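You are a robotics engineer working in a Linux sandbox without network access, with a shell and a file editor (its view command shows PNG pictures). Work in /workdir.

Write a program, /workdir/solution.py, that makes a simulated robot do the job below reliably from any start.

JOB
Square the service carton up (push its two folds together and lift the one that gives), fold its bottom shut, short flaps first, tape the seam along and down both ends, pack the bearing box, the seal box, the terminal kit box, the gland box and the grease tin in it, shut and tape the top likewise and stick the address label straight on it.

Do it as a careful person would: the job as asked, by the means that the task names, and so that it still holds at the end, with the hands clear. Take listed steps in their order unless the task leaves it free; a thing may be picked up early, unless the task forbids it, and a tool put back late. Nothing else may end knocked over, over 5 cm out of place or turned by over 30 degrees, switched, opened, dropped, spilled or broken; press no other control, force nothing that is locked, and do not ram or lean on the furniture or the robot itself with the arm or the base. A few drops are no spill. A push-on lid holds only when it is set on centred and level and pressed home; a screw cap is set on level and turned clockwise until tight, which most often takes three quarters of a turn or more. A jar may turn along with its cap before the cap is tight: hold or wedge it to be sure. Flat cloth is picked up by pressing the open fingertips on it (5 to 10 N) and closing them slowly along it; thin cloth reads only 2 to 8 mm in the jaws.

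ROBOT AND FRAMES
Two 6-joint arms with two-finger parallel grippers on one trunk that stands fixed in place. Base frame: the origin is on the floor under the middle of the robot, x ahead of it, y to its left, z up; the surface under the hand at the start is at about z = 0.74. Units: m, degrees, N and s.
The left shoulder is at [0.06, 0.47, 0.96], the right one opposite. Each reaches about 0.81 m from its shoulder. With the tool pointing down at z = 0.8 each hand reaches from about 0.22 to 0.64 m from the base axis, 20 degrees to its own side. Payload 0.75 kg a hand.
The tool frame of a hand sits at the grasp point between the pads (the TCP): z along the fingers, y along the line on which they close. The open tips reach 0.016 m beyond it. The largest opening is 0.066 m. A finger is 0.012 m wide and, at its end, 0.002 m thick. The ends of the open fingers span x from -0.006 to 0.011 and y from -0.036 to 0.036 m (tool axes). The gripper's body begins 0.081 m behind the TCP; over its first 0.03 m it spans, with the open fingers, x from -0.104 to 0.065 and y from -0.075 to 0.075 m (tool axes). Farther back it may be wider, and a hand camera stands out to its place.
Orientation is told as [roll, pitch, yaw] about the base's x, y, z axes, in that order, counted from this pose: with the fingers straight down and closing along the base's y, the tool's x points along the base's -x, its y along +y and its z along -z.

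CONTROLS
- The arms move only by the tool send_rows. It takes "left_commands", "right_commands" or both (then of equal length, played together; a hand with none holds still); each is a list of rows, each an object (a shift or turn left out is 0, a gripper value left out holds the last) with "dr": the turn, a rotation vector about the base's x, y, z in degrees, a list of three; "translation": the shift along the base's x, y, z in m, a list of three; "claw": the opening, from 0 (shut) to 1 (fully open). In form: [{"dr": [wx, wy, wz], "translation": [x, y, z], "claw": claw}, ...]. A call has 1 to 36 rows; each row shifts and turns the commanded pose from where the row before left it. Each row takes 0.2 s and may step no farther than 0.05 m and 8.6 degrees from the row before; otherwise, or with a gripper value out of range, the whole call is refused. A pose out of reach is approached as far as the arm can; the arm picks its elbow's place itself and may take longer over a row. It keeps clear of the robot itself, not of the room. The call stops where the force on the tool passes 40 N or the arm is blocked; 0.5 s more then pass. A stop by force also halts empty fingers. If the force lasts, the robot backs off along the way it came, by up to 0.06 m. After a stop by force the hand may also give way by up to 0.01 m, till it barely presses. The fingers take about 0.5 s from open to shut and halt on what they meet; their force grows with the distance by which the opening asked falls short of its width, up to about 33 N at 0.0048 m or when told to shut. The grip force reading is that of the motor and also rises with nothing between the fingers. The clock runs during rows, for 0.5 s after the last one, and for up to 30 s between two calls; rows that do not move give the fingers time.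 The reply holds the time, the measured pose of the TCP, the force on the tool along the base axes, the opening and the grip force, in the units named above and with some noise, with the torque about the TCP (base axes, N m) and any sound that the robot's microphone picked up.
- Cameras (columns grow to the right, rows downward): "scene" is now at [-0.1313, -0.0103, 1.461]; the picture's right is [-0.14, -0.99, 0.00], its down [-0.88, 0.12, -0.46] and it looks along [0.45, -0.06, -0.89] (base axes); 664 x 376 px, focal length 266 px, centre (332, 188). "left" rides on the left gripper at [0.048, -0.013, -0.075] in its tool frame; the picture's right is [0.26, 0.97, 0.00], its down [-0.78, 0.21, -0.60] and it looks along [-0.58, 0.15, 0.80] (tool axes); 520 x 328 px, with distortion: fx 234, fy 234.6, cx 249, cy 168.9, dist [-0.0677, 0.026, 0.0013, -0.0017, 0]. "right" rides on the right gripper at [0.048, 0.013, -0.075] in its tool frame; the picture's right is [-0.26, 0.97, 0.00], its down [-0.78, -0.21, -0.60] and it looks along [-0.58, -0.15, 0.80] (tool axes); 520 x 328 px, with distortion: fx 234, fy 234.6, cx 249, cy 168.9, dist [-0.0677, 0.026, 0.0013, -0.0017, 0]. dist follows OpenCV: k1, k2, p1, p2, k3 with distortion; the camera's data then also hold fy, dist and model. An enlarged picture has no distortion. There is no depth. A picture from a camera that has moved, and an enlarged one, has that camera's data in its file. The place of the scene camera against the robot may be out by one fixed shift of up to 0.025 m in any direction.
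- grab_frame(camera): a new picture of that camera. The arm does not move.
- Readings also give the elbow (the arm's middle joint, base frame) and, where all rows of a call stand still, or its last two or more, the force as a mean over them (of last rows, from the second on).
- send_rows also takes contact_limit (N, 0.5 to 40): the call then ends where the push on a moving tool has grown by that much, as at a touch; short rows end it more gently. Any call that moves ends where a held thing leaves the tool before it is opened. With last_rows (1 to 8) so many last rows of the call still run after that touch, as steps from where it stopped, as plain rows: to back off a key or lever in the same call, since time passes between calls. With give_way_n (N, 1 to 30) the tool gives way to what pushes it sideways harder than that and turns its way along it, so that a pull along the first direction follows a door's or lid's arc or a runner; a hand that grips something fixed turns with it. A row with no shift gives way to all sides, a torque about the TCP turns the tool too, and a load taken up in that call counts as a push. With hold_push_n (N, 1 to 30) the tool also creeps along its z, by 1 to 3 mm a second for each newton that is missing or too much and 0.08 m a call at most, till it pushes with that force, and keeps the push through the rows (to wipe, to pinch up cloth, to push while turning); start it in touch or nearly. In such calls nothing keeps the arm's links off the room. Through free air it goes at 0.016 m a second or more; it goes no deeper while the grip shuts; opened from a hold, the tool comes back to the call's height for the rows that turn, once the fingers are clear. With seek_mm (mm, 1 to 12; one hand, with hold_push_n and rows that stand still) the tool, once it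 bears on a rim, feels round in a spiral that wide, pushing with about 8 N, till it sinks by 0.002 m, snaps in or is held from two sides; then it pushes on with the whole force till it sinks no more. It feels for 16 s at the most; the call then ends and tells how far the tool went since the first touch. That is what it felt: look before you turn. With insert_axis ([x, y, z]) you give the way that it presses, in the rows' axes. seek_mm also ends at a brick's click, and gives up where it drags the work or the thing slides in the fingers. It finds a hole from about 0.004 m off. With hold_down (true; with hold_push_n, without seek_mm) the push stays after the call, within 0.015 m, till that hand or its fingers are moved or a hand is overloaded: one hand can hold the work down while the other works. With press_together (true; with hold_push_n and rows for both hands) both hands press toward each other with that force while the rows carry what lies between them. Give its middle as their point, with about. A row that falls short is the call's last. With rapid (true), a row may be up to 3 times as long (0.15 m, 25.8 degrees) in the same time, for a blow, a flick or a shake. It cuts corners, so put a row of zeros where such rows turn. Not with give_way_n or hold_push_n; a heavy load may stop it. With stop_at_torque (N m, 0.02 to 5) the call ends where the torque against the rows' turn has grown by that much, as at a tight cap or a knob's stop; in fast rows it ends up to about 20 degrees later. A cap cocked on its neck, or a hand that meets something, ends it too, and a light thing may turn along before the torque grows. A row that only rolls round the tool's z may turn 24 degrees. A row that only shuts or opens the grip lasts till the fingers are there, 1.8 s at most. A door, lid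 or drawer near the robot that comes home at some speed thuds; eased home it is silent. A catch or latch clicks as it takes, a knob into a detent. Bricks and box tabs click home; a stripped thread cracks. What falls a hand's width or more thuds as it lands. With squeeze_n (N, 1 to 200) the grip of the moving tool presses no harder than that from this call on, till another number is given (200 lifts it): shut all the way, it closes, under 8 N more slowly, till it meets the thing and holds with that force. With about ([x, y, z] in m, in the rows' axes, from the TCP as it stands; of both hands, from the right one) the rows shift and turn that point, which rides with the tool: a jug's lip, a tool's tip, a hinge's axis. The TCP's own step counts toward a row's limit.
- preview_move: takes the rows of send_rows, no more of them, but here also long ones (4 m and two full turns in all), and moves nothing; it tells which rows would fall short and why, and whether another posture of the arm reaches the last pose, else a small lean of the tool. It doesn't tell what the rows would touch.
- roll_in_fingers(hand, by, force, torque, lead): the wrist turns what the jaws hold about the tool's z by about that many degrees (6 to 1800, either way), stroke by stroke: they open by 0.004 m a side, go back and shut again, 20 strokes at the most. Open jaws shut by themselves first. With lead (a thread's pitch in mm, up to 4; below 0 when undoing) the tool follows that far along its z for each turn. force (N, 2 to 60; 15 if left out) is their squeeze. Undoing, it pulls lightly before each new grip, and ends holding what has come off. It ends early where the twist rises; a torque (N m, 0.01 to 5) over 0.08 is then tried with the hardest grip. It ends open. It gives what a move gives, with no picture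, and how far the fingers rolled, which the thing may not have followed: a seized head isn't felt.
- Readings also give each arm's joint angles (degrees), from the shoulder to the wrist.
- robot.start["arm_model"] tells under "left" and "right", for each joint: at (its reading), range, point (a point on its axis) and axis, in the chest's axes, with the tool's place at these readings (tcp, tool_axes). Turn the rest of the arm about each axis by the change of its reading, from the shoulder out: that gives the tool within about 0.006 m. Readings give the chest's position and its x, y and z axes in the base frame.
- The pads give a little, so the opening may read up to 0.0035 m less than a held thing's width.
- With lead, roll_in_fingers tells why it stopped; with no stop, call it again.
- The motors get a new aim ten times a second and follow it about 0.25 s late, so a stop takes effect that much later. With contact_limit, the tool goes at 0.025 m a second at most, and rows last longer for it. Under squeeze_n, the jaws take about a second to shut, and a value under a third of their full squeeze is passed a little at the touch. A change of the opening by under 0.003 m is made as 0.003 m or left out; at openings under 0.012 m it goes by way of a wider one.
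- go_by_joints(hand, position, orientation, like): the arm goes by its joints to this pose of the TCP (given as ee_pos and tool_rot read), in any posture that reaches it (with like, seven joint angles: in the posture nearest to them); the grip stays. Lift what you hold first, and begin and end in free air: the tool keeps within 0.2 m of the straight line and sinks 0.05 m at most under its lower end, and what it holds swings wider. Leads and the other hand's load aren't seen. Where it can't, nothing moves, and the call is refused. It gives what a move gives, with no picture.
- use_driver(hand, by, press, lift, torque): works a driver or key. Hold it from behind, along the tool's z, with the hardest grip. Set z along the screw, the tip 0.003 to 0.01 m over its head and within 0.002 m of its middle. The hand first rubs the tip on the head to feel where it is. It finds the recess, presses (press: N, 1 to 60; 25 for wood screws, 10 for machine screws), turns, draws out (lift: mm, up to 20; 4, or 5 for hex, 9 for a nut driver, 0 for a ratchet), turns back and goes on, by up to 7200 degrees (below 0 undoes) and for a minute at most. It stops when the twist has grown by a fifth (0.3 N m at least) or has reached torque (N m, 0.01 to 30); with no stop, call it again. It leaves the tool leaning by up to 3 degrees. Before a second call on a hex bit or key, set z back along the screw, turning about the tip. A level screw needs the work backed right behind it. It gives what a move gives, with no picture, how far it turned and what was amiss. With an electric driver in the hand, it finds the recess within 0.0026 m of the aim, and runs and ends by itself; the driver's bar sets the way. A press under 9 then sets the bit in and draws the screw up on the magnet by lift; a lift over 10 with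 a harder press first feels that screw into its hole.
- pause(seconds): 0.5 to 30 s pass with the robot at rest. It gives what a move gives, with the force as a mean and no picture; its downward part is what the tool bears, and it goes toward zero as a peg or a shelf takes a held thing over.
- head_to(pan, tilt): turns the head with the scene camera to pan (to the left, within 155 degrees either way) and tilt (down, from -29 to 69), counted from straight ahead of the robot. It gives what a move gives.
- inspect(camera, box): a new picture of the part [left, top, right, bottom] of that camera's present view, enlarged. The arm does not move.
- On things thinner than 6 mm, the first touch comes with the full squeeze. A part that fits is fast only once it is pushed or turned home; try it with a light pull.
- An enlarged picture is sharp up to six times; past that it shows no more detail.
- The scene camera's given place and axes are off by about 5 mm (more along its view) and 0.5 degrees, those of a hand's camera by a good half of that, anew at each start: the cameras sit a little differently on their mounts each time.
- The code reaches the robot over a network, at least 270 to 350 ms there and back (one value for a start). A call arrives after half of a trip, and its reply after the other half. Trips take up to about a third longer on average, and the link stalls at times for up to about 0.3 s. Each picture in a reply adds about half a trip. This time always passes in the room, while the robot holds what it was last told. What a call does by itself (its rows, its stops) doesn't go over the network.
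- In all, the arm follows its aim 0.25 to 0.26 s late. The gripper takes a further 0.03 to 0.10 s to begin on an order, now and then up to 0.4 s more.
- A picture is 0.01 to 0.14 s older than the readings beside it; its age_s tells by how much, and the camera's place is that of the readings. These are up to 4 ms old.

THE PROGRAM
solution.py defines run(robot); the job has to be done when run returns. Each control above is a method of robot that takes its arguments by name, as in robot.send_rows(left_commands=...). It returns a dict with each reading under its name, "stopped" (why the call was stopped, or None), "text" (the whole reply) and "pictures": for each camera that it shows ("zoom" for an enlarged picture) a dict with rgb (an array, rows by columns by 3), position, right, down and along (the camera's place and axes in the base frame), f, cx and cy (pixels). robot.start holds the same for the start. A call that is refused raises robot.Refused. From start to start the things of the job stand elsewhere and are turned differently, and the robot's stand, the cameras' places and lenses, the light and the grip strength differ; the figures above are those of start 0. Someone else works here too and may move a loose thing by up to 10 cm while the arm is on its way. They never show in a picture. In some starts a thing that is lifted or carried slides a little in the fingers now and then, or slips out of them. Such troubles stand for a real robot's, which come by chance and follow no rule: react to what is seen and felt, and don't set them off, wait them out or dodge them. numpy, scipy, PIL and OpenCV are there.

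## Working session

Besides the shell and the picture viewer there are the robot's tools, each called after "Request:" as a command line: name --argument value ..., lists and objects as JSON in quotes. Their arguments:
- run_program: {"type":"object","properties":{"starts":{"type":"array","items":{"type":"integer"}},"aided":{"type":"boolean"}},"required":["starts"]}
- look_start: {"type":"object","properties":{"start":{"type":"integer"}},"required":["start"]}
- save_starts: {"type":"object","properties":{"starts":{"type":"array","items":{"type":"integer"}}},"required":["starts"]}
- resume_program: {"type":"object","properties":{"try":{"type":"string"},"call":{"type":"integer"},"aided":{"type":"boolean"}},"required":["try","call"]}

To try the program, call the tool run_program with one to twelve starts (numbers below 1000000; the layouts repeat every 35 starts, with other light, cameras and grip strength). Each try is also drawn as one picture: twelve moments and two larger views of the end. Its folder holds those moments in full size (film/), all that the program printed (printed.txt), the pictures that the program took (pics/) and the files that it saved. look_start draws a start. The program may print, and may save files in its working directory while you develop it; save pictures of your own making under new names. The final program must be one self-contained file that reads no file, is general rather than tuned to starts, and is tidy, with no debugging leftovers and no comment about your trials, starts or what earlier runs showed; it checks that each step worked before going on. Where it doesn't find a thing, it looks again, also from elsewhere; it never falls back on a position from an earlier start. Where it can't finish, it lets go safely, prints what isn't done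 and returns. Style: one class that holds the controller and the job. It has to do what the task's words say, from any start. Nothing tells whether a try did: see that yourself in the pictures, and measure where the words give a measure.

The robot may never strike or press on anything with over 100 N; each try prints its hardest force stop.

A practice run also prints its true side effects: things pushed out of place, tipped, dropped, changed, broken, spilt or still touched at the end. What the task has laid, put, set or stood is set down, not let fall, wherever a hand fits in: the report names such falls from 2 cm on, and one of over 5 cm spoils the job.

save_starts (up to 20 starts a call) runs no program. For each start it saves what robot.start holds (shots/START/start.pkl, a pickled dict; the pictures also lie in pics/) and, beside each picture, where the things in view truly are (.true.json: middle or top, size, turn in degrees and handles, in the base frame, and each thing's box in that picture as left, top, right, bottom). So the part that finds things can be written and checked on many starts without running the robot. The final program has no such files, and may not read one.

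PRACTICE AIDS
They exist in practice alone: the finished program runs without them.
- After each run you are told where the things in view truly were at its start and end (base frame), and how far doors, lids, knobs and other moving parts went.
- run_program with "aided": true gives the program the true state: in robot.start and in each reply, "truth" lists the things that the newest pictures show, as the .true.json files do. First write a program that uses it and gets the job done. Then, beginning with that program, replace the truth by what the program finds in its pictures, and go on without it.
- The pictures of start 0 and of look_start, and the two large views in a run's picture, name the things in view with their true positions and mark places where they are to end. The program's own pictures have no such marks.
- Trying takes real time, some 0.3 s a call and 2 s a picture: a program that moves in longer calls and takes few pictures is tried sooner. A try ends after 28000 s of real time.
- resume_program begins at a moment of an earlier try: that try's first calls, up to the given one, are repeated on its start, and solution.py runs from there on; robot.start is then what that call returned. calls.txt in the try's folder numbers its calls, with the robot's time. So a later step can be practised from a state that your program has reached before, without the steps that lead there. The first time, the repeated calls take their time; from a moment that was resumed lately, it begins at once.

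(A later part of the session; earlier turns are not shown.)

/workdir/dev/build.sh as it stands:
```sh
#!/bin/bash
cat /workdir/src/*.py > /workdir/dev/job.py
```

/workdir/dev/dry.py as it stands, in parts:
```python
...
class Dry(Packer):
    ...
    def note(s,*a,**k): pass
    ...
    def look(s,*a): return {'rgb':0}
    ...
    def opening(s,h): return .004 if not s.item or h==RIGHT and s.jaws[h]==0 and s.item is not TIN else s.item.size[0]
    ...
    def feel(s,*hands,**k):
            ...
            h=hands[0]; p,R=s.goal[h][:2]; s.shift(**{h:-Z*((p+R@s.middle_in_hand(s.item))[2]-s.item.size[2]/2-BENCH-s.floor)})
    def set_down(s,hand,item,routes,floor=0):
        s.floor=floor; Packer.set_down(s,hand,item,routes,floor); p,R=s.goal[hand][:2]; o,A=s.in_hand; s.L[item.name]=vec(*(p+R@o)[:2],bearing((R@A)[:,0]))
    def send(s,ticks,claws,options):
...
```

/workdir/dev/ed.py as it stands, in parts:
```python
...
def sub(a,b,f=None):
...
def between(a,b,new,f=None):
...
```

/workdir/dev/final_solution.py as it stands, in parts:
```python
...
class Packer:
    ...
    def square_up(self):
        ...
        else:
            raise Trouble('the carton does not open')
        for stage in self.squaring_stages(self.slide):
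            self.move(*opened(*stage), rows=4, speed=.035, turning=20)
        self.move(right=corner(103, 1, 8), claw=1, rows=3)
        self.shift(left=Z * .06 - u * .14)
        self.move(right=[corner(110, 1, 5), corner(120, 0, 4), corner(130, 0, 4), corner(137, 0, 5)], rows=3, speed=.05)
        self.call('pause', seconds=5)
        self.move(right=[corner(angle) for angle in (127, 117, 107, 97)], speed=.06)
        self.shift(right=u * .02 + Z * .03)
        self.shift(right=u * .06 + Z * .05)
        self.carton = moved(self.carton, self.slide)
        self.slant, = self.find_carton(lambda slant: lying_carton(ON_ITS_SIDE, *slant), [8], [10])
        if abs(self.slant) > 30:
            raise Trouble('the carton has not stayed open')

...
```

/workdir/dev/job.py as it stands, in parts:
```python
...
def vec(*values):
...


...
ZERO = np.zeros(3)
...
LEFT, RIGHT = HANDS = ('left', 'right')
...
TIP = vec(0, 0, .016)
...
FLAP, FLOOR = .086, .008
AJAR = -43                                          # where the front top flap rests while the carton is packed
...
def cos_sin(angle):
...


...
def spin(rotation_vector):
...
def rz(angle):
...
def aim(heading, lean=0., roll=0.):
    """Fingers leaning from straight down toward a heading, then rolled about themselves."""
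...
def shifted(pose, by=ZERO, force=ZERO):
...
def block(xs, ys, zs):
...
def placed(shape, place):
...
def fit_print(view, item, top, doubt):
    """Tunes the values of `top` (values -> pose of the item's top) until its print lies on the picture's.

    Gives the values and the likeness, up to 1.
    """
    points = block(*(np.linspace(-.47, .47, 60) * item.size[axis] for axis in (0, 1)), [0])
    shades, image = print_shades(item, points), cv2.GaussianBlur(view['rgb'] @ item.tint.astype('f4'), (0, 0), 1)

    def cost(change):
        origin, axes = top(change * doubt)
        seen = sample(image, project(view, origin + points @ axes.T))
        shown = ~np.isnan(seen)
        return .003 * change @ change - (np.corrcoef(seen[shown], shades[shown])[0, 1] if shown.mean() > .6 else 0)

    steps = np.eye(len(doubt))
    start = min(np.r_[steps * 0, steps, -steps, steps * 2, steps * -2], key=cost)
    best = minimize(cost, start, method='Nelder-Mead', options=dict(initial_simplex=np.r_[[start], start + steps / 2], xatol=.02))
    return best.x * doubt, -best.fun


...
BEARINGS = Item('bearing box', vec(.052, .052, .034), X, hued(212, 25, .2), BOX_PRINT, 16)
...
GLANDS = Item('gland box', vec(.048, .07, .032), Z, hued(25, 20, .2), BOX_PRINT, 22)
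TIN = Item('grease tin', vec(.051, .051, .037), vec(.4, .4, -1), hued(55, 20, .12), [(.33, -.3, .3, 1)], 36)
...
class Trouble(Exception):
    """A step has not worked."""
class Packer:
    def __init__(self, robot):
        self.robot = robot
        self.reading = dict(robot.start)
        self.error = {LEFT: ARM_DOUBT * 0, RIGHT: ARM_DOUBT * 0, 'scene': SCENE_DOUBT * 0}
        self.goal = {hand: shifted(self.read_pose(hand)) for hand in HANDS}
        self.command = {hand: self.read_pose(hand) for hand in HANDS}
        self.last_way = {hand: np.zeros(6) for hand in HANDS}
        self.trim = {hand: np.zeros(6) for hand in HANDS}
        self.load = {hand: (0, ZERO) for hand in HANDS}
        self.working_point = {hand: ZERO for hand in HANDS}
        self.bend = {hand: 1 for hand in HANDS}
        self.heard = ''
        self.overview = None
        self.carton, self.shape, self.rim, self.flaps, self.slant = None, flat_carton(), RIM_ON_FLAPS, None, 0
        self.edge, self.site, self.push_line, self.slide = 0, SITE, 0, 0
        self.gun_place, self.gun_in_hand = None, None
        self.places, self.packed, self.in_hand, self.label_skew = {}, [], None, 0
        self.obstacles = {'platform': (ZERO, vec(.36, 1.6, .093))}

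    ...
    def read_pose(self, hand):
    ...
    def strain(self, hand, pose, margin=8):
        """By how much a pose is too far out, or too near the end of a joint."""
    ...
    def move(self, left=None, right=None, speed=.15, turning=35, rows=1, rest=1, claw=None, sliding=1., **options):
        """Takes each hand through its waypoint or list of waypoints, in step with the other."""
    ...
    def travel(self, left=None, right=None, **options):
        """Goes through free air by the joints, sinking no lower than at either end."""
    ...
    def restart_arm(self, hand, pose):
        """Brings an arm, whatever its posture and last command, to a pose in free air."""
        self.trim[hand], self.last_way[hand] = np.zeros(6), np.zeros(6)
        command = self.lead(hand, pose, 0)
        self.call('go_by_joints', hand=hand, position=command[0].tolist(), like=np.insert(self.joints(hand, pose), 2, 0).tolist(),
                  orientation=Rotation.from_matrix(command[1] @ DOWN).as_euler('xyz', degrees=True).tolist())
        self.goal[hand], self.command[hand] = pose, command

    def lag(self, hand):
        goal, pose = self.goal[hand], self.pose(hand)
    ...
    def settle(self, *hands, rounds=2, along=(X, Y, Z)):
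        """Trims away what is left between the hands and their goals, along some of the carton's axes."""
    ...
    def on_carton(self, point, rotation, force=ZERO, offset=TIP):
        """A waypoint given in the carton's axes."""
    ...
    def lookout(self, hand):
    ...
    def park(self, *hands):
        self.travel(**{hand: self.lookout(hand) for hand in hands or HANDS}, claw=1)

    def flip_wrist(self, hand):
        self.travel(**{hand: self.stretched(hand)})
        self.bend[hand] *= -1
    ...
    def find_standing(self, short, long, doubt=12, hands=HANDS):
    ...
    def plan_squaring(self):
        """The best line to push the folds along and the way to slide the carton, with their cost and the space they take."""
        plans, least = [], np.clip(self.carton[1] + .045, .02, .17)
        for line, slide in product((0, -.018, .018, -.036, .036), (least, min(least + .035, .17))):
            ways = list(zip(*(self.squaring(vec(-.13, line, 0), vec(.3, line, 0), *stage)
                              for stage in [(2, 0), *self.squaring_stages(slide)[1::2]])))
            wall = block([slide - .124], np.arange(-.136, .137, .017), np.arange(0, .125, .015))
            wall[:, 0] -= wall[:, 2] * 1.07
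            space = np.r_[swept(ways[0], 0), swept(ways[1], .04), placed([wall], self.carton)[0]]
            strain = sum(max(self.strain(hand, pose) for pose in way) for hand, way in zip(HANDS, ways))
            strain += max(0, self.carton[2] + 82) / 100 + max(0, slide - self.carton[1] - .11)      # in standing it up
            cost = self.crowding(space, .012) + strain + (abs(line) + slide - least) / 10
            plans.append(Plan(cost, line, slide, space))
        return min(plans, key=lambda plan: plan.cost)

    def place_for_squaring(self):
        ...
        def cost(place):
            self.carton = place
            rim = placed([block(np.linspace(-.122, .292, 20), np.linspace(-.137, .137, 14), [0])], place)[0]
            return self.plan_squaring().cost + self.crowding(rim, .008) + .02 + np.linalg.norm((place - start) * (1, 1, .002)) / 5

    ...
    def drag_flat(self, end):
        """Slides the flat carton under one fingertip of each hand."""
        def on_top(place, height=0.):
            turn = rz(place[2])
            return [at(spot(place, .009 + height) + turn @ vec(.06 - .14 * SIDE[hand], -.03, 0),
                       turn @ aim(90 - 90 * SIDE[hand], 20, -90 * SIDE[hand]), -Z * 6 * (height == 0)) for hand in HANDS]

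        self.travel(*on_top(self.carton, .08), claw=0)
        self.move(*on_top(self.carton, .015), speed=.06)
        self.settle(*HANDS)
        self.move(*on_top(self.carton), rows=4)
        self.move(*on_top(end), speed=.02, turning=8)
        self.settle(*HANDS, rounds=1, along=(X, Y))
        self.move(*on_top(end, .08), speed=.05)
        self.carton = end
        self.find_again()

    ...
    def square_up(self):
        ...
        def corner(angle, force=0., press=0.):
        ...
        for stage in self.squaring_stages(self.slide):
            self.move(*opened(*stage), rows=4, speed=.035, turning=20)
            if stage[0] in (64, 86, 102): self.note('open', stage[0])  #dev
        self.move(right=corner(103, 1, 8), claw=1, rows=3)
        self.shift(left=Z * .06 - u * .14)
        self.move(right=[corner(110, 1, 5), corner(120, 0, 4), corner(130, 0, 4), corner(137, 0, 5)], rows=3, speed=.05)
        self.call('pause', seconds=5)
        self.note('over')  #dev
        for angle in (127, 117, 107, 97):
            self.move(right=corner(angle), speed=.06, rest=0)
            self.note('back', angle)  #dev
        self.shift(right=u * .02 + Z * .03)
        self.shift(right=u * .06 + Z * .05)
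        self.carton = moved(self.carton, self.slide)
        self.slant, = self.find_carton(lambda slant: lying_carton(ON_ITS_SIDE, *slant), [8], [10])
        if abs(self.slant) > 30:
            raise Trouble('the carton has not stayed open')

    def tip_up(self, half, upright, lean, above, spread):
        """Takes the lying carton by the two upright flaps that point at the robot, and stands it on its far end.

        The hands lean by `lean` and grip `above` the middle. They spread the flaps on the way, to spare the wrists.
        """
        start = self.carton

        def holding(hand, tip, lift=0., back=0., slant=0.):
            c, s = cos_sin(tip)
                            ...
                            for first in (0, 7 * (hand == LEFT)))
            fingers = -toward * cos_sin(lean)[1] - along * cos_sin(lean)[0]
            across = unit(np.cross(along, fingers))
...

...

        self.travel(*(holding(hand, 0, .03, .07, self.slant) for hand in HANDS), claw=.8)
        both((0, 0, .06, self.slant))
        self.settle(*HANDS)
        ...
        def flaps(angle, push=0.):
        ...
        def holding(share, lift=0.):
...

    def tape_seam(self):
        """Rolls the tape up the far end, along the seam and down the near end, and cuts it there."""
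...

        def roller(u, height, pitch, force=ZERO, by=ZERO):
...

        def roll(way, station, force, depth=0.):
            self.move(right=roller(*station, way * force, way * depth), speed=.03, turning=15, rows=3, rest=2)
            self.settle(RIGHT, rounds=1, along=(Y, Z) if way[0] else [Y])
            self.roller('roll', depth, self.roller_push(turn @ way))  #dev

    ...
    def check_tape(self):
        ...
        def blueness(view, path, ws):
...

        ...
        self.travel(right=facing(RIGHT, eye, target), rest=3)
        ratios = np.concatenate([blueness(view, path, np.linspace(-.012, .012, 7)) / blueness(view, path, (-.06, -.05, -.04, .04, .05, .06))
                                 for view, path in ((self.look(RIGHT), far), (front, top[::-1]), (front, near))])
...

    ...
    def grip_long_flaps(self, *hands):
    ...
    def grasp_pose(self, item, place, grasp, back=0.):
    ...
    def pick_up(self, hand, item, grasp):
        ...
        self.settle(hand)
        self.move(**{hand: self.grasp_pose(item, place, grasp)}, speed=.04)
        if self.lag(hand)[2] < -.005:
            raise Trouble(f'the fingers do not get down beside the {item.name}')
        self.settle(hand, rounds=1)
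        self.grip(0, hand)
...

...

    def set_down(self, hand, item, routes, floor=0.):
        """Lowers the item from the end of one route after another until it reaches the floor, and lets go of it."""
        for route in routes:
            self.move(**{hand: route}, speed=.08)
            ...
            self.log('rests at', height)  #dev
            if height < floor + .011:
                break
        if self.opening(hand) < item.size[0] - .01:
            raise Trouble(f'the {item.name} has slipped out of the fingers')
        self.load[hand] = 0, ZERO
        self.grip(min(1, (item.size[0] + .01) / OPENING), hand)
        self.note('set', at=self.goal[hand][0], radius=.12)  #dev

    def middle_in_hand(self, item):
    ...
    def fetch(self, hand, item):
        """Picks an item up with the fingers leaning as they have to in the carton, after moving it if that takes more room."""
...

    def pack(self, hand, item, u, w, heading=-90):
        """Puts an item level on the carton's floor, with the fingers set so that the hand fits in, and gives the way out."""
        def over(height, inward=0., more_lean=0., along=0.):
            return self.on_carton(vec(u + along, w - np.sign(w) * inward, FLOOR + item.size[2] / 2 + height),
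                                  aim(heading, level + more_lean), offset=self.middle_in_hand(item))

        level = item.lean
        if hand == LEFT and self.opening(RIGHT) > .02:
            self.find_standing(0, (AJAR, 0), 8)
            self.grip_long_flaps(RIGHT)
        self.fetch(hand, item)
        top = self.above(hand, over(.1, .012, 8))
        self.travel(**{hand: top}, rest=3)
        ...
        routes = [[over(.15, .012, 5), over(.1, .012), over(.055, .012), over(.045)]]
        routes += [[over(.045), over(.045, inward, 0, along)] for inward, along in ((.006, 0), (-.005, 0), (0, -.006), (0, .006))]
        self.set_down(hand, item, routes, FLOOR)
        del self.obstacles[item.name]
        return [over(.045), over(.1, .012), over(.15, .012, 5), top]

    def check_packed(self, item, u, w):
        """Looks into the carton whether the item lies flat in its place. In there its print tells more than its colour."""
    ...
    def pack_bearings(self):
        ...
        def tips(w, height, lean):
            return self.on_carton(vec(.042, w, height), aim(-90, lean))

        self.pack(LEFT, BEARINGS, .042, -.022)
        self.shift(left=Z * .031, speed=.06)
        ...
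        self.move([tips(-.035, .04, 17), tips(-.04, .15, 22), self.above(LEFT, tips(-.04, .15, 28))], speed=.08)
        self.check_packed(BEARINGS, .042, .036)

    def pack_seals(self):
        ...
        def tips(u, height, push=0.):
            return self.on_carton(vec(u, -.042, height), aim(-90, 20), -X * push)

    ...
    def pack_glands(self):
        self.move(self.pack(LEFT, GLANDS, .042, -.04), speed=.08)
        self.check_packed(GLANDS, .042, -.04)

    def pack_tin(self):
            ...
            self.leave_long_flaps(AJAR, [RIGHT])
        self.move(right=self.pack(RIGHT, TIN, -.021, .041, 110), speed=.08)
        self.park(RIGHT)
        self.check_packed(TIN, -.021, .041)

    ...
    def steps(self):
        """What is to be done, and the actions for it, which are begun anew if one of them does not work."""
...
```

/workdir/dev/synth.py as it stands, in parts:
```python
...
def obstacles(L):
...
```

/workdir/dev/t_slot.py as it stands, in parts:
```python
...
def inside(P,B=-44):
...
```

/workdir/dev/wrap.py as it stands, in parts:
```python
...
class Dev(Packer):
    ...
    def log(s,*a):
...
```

```bash
cd /workdir && cat > /tmp/e.py <<'EOF'
from ed import *
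sub('''        for angle in (127, 117, 107, 97):
            self.move(right=corner(angle), speed=.06, rest=0)
            self.note('back', angle)  #dev
''','''        self.move(right=[corner(angle) for angle in (127, 117, 107, 97)], speed=.06)
''')
sub('''        """The best line to push the folds along and the way to slide the carton, with their cost and the space they take."""
''','''        """The best line to push the folds along and the way to slide the carton, with their cost and the space they take.

        On a line nearer to the robot the right hand's finger would slip between the flaps.
        """
''')
sub("product((0, -.018, .018, -.036, .036), (least","product((0, -.018, .018, .036), (least")
# per-hand lean
sub('''        The hands lean by `lean` and grip `above` the middle. They spread the flaps on the way, to spare the wrists.
        """
        start = self.carton
''','''        The hands lean by `lean`, or less if their reach asks for it, and grip `above` the middle. They spread the flaps
        on the way, to spare the wrists.
        """
        start, leans = self.carton, {}
''')
sub("fingers = -toward * cos_sin(lean)[1] - along * cos_sin(lean)[0]","fingers = -toward * cos_sin(leans[hand])[1] - along * cos_sin(leans[hand])[0]")
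sub('''        self.travel(*(holding(hand, 0, .03, .07, self.slant) for hand in HANDS), claw=.8)
''','''        def strain(hand, lean):
            leans[hand] = lean
            return max(self.strain(hand, holding(hand, *stage), 3) for stage in (approach, (0, 0), (30, .04), (60, .03), (90, 0)))

        approach = 0, .03, .07, self.slant
        leans = {hand: min(lean - vec(0, 6, 12, 18), key=lambda other: strain(hand, other)) for hand in HANDS}
        self.log('leans', leans)  #dev
        self.travel(*(holding(hand, *approach) for hand in HANDS), claw=.8)
''')
# stops
sub("                self.command = {hand: self.read_pose(hand) for hand in HANDS}\n                blow","                self.command.update({hand: self.read_pose(hand) for hand in rows})\n                self.jolted = set(HANDS)\n                blow")
sub("        self.heard = ''\n        self.overview","        self.jolted = set()         # hands whose command is known only roughly, after a stop\n        self.heard = ''\n        self.overview")
sub("        self.goal[hand], self.command[hand] = pose, command\n","        self.goal[hand], self.command[hand] = pose, command\n        self.jolted.discard(hand)\n")
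sub('''for hand in hands or HANDS}, claw=1)
''','''for hand in hands or HANDS}, claw=1)
        for hand in sorted(self.jolted.intersection(hands or HANDS)):
            self.restart_arm(hand, self.lookout(hand))
''')
# print fit
sub('''    start = min(np.r_[steps * 0, steps, -steps, steps * 2, steps * -2], key=cost)
''','''    start = min(np.r_[block(*[np.arange(-3.75, 4, .75)] * 2, [0])[:, :2] @ steps[:2], steps, -steps, steps * 2, steps * -2], key=cost)
''')
sub('''        self.move(**{hand: self.grasp_pose(item, place, grasp)}, speed=.04)
        if self.lag(hand)[2] < -.005:
            raise Trouble(f'the fingers do not get down beside the {item.name}')
''','''        for back in (.01, 0):
            self.move(**{hand: self.grasp_pose(item, place, grasp, back)}, speed=.04)
            if self.lag(hand)[2] < -.005:
                raise Trouble(f'the fingers do not get down beside the {item.name}')
''')
EOF
PYTHONPATH=dev python3 /tmp/e.py; sed -n '/STEP 10 /,/STEP 11 /p' runs/106_start4/dbg.txt | grep -E "tape gun|edge|roll|side" | cut -c1-175 | sed -n '7,32p'
```

```text
[313] tape gun [2m 0m -1m 351m 1150m 952m] 645m | [504m -142m 1082m 134 92]
[317] edge mine [110m -2m 21m] p97 true [113m 0m 21m] p97 [341m -59m -28] lag [-0m 2m -0m] F1 op21.7
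[319] roll 0 6 mine [112m -0m 12m] p97 true [111m 2m 14m] p98 [341m -59m -28] lag [-2m 0m 2m] F9 op21.7
[322] roll 0 5.2 mine [93m -1m 11m] p97 true [92m 1m 13m] p98 [341m -59m -28] lag [-6m 1m 3m] F8 op21.7
[325] roll 0 5.7 mine [71m 0m 10m] p97 true [69m 1m 12m] p98 [341m -59m -28] lag [-7m -0m 4m] F6 op22.0
[328] roll 0 6 mine [45m 0m 10m] p97 true [41m 2m 13m] p99 [341m -59m -28] lag [-5m -0m 4m] F9 op22.0
[334] side | lag -2 1 -5; -4 1 4; | [343m -57m 921m -28 90] bb=90 fb=90 ft=3 lb=93 rb=92 rw=88
[335] tape gun [-0m -0m 0m -101m 211m -2.3] 652m | [442m -109m 1072m 152 90]
[338] roll 0 4.3 mine [13m 0m 12m] p85 true [16m -4m 12m] p85 [344m -55m -28] lag [-3m -0m 2m] F12 op22.0
[341] roll 0 11 mine [-14m 0m 10m] p68 true [-5m -6m 13m] p65 [345m -52m -28] lag [-6m -0m 4m] F7 op21.7
[343] roll 3m 8.6 mine [-45m -1m 5m] p53 true [-30m -8m 13m] p48 [345m -52m -28] lag [-5m 1m 7m] F9 op22.0
[345] roll 5m 7.8 mine [-80m -0m 1m] p41 true [-66m -7m 14m] p35 [345m -52m -28] lag [-0m 0m 8m] F9 op22.0
[347] roll 6m 6.2 mine [-102m 0m -2m] p33 true [-88m -7m 14m] p27 [345m -52m -28] lag [2m -0m 10m] F8 op22.3
[349] roll 7m 5.8 mine [-120m 0m -5m] p28 true [-107m -8m 13m] p21 [345m -52m -28] lag [2m -0m 12m] F11 op22.3
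[351] tape gun [0m 0m 0m -8m -249m 1.6] 348m | [111m 64m 1030m -28 91]
[355] edge mine [-154m 2m -3m] p22 true [-150m -6m -1m] p21 [345m -52m -28] lag [2m -2m 1m] F19 op21.7
[357] tape gun [0m 0m -0m 42m -111m 84m] 352m | [114m 62m 1020m -28 91]
[361] edge mine [-144m -0m -9m] p19 true [-142m -9m -7m] p19 [345m -52m -28] lag [-0m 0m -0m] F2 op21.7
[364] roll 4m 4 mine [-130m -1m -6m] p18 true [-133m -11m -13m] p21 [345m -52m -28] lag [-2m 1m -1m] F8 op22.3
[367] roll 4m 3.3 mine [-128m -1m -25m] p21 true [-132m -14m -32m] p24 [345m -52m -28] lag [-4m 1m 2m] F10 op22.3
[370] roll 4m 3.3 mine [-127m -1m -43m] p25 true [-132m -13m -51m] p28 [345m -52m -28] lag [-5m 1m 3m] F14 op22.6
[373] roll 8m 4.3 mine [-124m 0m -41m] p25 true [-133m -13m -52m] p29 [345m -52m -28] lag [-4m -0m 2m] F15 op22.6
[376] roll 12m 4.8 mine [-122m 1m -39m] p25 true [-133m -13m -52m] p31 [346m -52m -28] lag [-2m -1m 2m] F16 op22.9
[378] roll 16m 5.2 mine [-120m 0m -36m] p25 true [-132m -14m -53m] p32 [346m -52m -28] lag [0m -0m 1m] F20 op23.2
[381] roll 20m 5.4 mine [-118m 1m -35m] p25 true [-135m -14m -54m] p33 [346m -52m -28] lag [2m -1m 1m] F6 op23.8
[384] roll 24m 5.2 mine [-115m 2m -33m] p26 true [-135m -16m -54m] p35 [345m -53m -28] lag [3m -2m 0m] F20 op24.1
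```

```bash
cd /workdir && cat > dev/lateral.py <<'EOF'
"lateral.py try...: true w of the roller (mm) and the carton's drift along the taping"
import sys,glob,re,numpy as np
for t in sys.argv[1:]:
  for f in sorted(glob.glob(f'/workdir/runs/{t}*/dbg.txt')):
    for part in re.split(r'STEP \d+ ',open(f).read()):
        if not part.startswith('tape_seam'): continue
        rows=re.findall(r'\] (roll|edge).*?mine \[(\S+) (\S+) \S+\] p(\S+) true \[(\S+) (\S+) (\S+)\] p\S+ \[(\S+) (\S+) (\S+)\]',part)
        if not rows: continue
        n=lambda s:float(s.replace('m','')); R=np.array([[n(x) for x in r[1:]] for r in rows]); a=np.radians(R[0,8]); d=(R[:,6:8]-R[0,6:8])@np.array([[np.cos(a),-np.sin(a)],[np.sin(a),np.cos(a)]])
        far=R[:,0]>120; near=(R[:,0]<-110)&(R[:,5]<0); top=~far&~near
        print(f.split('/')[-2],'far',R[far,4].round().astype(int)[[0,-1]],'top',R[top,4].round().astype(int)[[0,4,-1]] if top.sum()>4 else '','near',R[near,4].astype(int)[:6],'drift w',d[[top.argmax(),-1],1].round(),'yaw',R[-1,8]-R[0,8], 'rips',part.count('rip'))
EOF
python3 dev/lateral.py 103 104 105 106
```

```text
103_start7 far [2 3] top [0 2 1] near [ 2 -1 -7 -7 -6 -5] drift w [0. 1.] yaw 0.0 rips 18
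104_start1 far [1 0] top [-2  1 -1] near [ 1  0 -1 -2  1  1] drift w [0. 6.] yaw 0.0 rips 17
104_start10 far [-1  3] top [ -2   1 -10] near [] drift w [0. 3.] yaw 0.0 rips 18
104_start10 far [1 4] top [ 0  0 -3] near [-2 -2 -4 -2 -7 -5] drift w [0. 4.] yaw 0.0 rips 17
104_start4 far [3 5] top [ 0 -1 -4] near [-4 -7 -8 -9 -8 -7] drift w [0. 2.] yaw 0.0 rips 18
105_start5 far [-3  3] top [-1 -1  0] near [ 1 -1  1  1  2  0] drift w [0. 0.] yaw 0.0 rips 18
105_start5 far [1 5] top [2 2 0] near [-1  2  1  0  0  2] drift w [0. 0.] yaw 0.0 rips 17
106_start10 far [3 6] top [ 2 -1 -3] near [ -4  -5  -3  -4  -5 -10] drift w [0. 4.] yaw 0.0 rips 18
106_start10 far [2 5] top [-1  0 -3] near [-1 -1 -2  0 -2  0] drift w [0. 0.] yaw 0.0 rips 17
106_start14 far [3 7] top [2 1 0] near [ 2 -1 -1 -2 -2 -1] drift w [0. 2.] yaw 0.0 rips 18
106_start14 far [3 7] top [2 2 1] near [ 1  0 -1  2  0  1] drift w [0. 0.] yaw 0.0 rips 18
106_start22 far [1 8] top [1 0 0] near [1 0 0 2 2 3] drift w [0. 3.] yaw 0.0 rips 18
106_start3 far [1 3] top [-1 -2  1] near [-1 -1 -1 -2  2  2] drift w [0. 2.] yaw 0.0 rips 18
106_start4 far [8 7] top [  0   2 -24] near [ -6  -9 -11 -14 -13 -13] drift w [0. 6.] yaw 0.0 rips 17
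106_start4 far [1 2] top [-1  1  2] near [-3 -2 -1 -1 -1  2] drift w [0. 0.] yaw 0.0 rips 17
```

```bash
cd /workdir && cat > /tmp/e.py <<'EOF'
from ed import *
sub('''            self.move(right=roller(*station, way * force, way * depth), speed=.03, turning=15, rows=3, rest=2)
''','''            swerve = Y * way[0] * .003          # against the gun's, as it is pushed
            self.move(right=roller(*station, way * force, way * depth + swerve), speed=.03, turning=15, rows=3, rest=2)
''')
between('''        ratios = np.concatenate([blueness(view, path, np.linspace''',None,'''        parts = [blueness(view, path, np.linspace(-.012, .012, 7)) / blueness(view, path, (-.06, -.05, -.04, .04, .05, .06))
                 for view, path in ((self.look(RIGHT), far), (front, top), (front, near))]
        self.park(RIGHT)
        self.log('tape', np.concatenate(parts))  #dev
        if any(ratios.max() > .85 or np.abs(np.diff(ratios)).max() > .2 for ratios in parts):
            raise Trouble('the tape has a gap')
''')
sub('''    def set_down(self, hand, item, routes, floor=0.):
        """Lowers the item from the end of one route after another until it reaches the floor, and lets go of it."""
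''','''    def set_down(self, hand, item, routes, floor=0., slide=0.):
        """Lowers the item from the end of one route after another until it reaches the floor, and lets go of it.

        Before that it may slide it along the carton's seam, which pushes its neighbour up.
        """
''')
sub('''            if height < floor + .011:
                break
''','''            if height < floor + .011:
                break
        if slide:
            self.move(**{hand: [shifted(self.goal[hand], rz(self.carton[2]) @ vec(u, 0, .002)) for u in (0, slide)]}, speed=.02)
            self.settle(hand)
            self.feel(hand)
''')
sub('''    def pack(self, hand, item, u, w, heading=-90):
        """Puts an item level on the carton's floor, with the fingers set so that the hand fits in, and gives the way out."""
        def over(height, inward=0., more_lean=0., along=0.):
            return self.on_carton(vec(u + along, w - np.sign(w) * inward, FLOOR + item.size[2] / 2 + height),
                                  aim(heading, level + more_lean), offset=self.middle_in_hand(item))

        level = item.lean
        if hand == LEFT and self.opening(RIGHT) > .02:
            self.find_standing(0, (AJAR, 0), 8)
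            self.grip_long_flaps(RIGHT)
        self.fetch(hand, item)
''','''    def in_carton(self, point, heading, lean, force=ZERO, offset=TIP):
        """A waypoint inside. Toward the far end the hand tilts, to keep clear of the wall."""
        return self.on_carton(point, spin(Y * min(0, .042 - point[0]) * 700) @ aim(heading, lean), force, offset)

    def pack(self, hand, item, u, w, heading=-90, slide=0.):
        """Puts an item level on the carton's floor, with the fingers set so that the hand fits in, and gives the way out."""
        def over(height, inward=0., more_lean=0., along=-slide):
            return self.in_carton(vec(u + along, w - np.sign(w) * inward, FLOOR + item.size[2] / 2 + height),
                                  heading, level + more_lean, offset=self.middle_in_hand(item))

        level = item.lean
        if hand == LEFT:
            if self.opening(RIGHT) > .02:
                self.find_standing(0, (AJAR, 0), 8)
                self.grip_long_flaps(RIGHT)
            self.move(right=self.goal[RIGHT])
            self.settle(RIGHT)
        self.fetch(hand, item)
''')
sub('''over(.045, inward, 0, along)] for inward''','''over(.045, inward, 0, along - slide)] for inward''')
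sub('''        self.set_down(hand, item, routes, FLOOR)
        del self.obstacles[item.name]
        return [over(.045), over''','''        self.set_down(hand, item, routes, FLOOR, slide)
        del self.obstacles[item.name]
        return [over(.045, along=0), over''')
sub('''            return self.on_carton(vec(.042, w, height), aim(-90, lean))

        self.pack(LEFT, BEARINGS, .042, -.022)''','''            return self.in_carton(vec(.049, w, height), -90, lean)

        self.pack(LEFT, BEARINGS, .049, -.022)''')
sub("self.check_packed(BEARINGS, .042, .036)","self.check_packed(BEARINGS, .047, .036)")
sub("self.on_carton(vec(u, -.042, height), aim(-90, 20), -X * push)","self.in_carton(vec(u, -.042, height), -90, 20, -X * push)")
sub("self.pack(LEFT, GLANDS, .042, -.04)","self.pack(LEFT, GLANDS, .046, -.04)")
sub("self.check_packed(GLANDS, .042, -.04)","self.check_packed(GLANDS, .046, -.04)")
sub("self.pack(RIGHT, TIN, -.021, .041, 110)","self.pack(RIGHT, TIN, -.018, .041, 110, .02)")
sub("self.check_packed(TIN, -.021, .041)","self.check_packed(TIN, -.018, .041)")
# drag: sideways and turning first
sub('''            rim = placed([block(np.linspace(-.122, .292, 20), np.linspace(-.137, .137, 14), [0])], place)[0]
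''','''            sheet = block(np.linspace(-.122, .292, 20), np.linspace(-.137, .137, 14), [0])
            rim = np.concatenate(placed([sheet], np.r_[start[0], place[1:]]) + placed([sheet], place))
''')
sub('''        """Slides the flat carton under one fingertip of each hand."""''','''        """Slides the flat carton under one fingertip of each hand: first sideways, then toward the robot."""''')
sub('''        self.move(*on_top(end), speed=.02, turning=8)
''','''        for place in (np.r_[self.carton[0], end[1:]], end):
            self.move(*on_top(place), speed=.02, turning=8)
''')
EOF
PYTHONPATH=dev python3 /tmp/e.py; sed -i 's/def set_down(s,hand,item,routes,floor=0):/def set_down(s,hand,item,routes,floor=0,slide=0):/; s/Packer.set_down(s,hand,item,routes,floor)/Packer.set_down(s,hand,item,routes,floor,slide)/; s/        if a\[0\]==.drag.:/        if a[0]=="leans" and min(a[1].values())<60: s.said.append(f"leans {a[1]}")\n&/' dev/dry.py; time OMP_NUM_THREADS=1 python3 dev/dry.py -c 2>&1 | cut -c1-300
```

```text
0 site [ 0.35 -0.04] line -0.018 slide 0.06 grease :18 | drag [  0.383   0.018 -87.   ] by [-0.028  0.    -3.   ] ; make_room: aside bearing box [0.347 0.21 ]->[0.42 0.22]
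1 site [ 0.35 -0.04] line -0.018 slide 0.07 address:15 roll on:19 | drag [  0.436  -0.015 -88.   ] by [-0.03  0.    0.  ] ; pack_seals: aside seal box [0.282 0.242]->[0.297 0.34 ]
2 site [ 0.35 -0.04] line 0.036 slide 0.14 grease :13 tape gu:17 | make_room: aside grease tin [ 0.361 -0.211]->[ 0.36 -0.26] ; pack_tin: aside grease tin [ 0.36 -0.26]->[ 0.3  -0.58]
3 site [ 0.35 -0.04] line 0.000 slide 0.03 platfor:16 termina:9 tape gu:9 | drag [  0.383  -0.044 -78.   ] by [ -0.051   0.025 -12.   ] ; pack_seals: aside seal box [0.471 0.362]->[0.437 0.28 ]
4 site [ 0.35 -0.04] line 0.000 slide 0.10 termina:11 address:8 roll on:18 | make_room: aside bearing box [0.237 0.078]->[0.497 0.3  ]
5 site [ 0.37 -0.05] line -0.018 slide 0.02 bearing:12 grease :6 | pack_bearings: aside bearing box [0.411 0.154]->[0.37 0.2 ] ; pack_terminals: aside terminal kit box [0.554 0.199]->[0.41 0.28]
7 site [ 0.35 -0.04] line 0.000 slide 0.05  | drag [  0.382  -0.019 -77.   ] by [  0.      0.025 -13.   ] ; make_room: aside gland box [0.33  0.166]->[0.34 0.38] ; pack_terminals: aside terminal kit box [0.567 0.087]->[0.38 0.26]
10 site [ 0.35 -0.05] line -0.018 slide 0.06 address:13 grease :14 | drag [   0.45    -0.097 -104.   ] by [0.    0.025 0.   ] ; pack_bearings: aside bearing box [0.328 0.156]->[0.44 0.3 ] ; pack_glands: aside gland box [0.634 0.267]->[0.42 0.28]
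12 site [ 0.35 -0.04] line -0.018 slide 0.08 address:18 roll on:12 | drag [   0.446    0.031 -102.   ] by [-0.03  0.   12.  ]
14 site [ 0.37 -0.04] line 0.000 slide 0.02 address:19 grease :13 | drag [  0.49   -0.065 -90.   ] by [-0.06  0.    0.  ] ; pack_bearings: aside bearing box [0.413 0.163]->[0.43 0.2 ] ; pack_glands: aside gland box [0.605 0.297]->[0.41 0.28]
16 site [ 0.37 -0.04] line 0.000 slide 0.02 address:19 grease :13 | drag [  0.49   -0.065 -90.   ] by [-0.06  0.    0.  ] ; make_room: aside bearing box [0.336 0.121]->[0.49 0.28] ; pack_terminals: aside terminal kit box [0.491 0.163]->[0.49 0.24]
21 site [ 0.35 -0.04] line -0.018 slide 0.05 gland b:13 | drag [  0.44    0.035 -90.   ] by [-0.03 -0.03  0.  ] ; pack_terminals: aside terminal kit box [0.316 0.41 ]->[0.42 0.28]
22 site [ 0.35 -0.02] line 0.000 slide 0.17 termina:12 | 
23 site [ 0.35 -0.04] line -0.018 slide 0.05 termina:20 | drag [  0.39    0.035 -90.   ] by [-0.03 -0.03  0.  ]
make_room               left   stretch 0.576 (10) margin 10 q2 (10)
square_up               right  stretch 0.571 (22) margin 21 q-2 (22)
fold_long_flaps         left   stretch 0.565 (16) margin 26 q-2 (5)
tape_seam               right  stretch 0.536 (16) margin 32 q-2 (22)
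tape_seam               left   stretch 0.566 (16) margin 28 q-5 (0)
open_front_flap         right  stretch 0.557 (16) margin 19 q-2 (5)
pack_bearings           left   stretch 0.569 (3) margin 10 q-5 (2)
pack_seals              left   stretch 0.569 (3) margin 9 q-5 (4)
pack_terminals          left   stretch 0.569 (3) margin 10 q-5 (2)
pack_glands             left   stretch 0.570 (3) margin 9 q-5 (3)
pack_tin                left   stretch 0.569 (3) margin 33 q-2 (3)
close_front_flap        left   stretch 0.563 (3) margin 37 q-2 (3)
close_front_flap        right  stretch 0.562 (22) margin 25 q5 (22)
tape_seamT              right  stretch 0.518 (22) margin 21 q-5 (0)
tape_seamT              left   stretch 0.547 (16) margin 13 q-5 (22)
NEAR lay_on_end left feeder 1 [(0, 4)]
NEAR pack_glands left feeder 1 [(2, 10)]
real	1m24.278s
user	2m38.916s
sys	0m0.324s
```

```bash
cd /workdir
python3 dev/go.py
```

```text
(no output)
```

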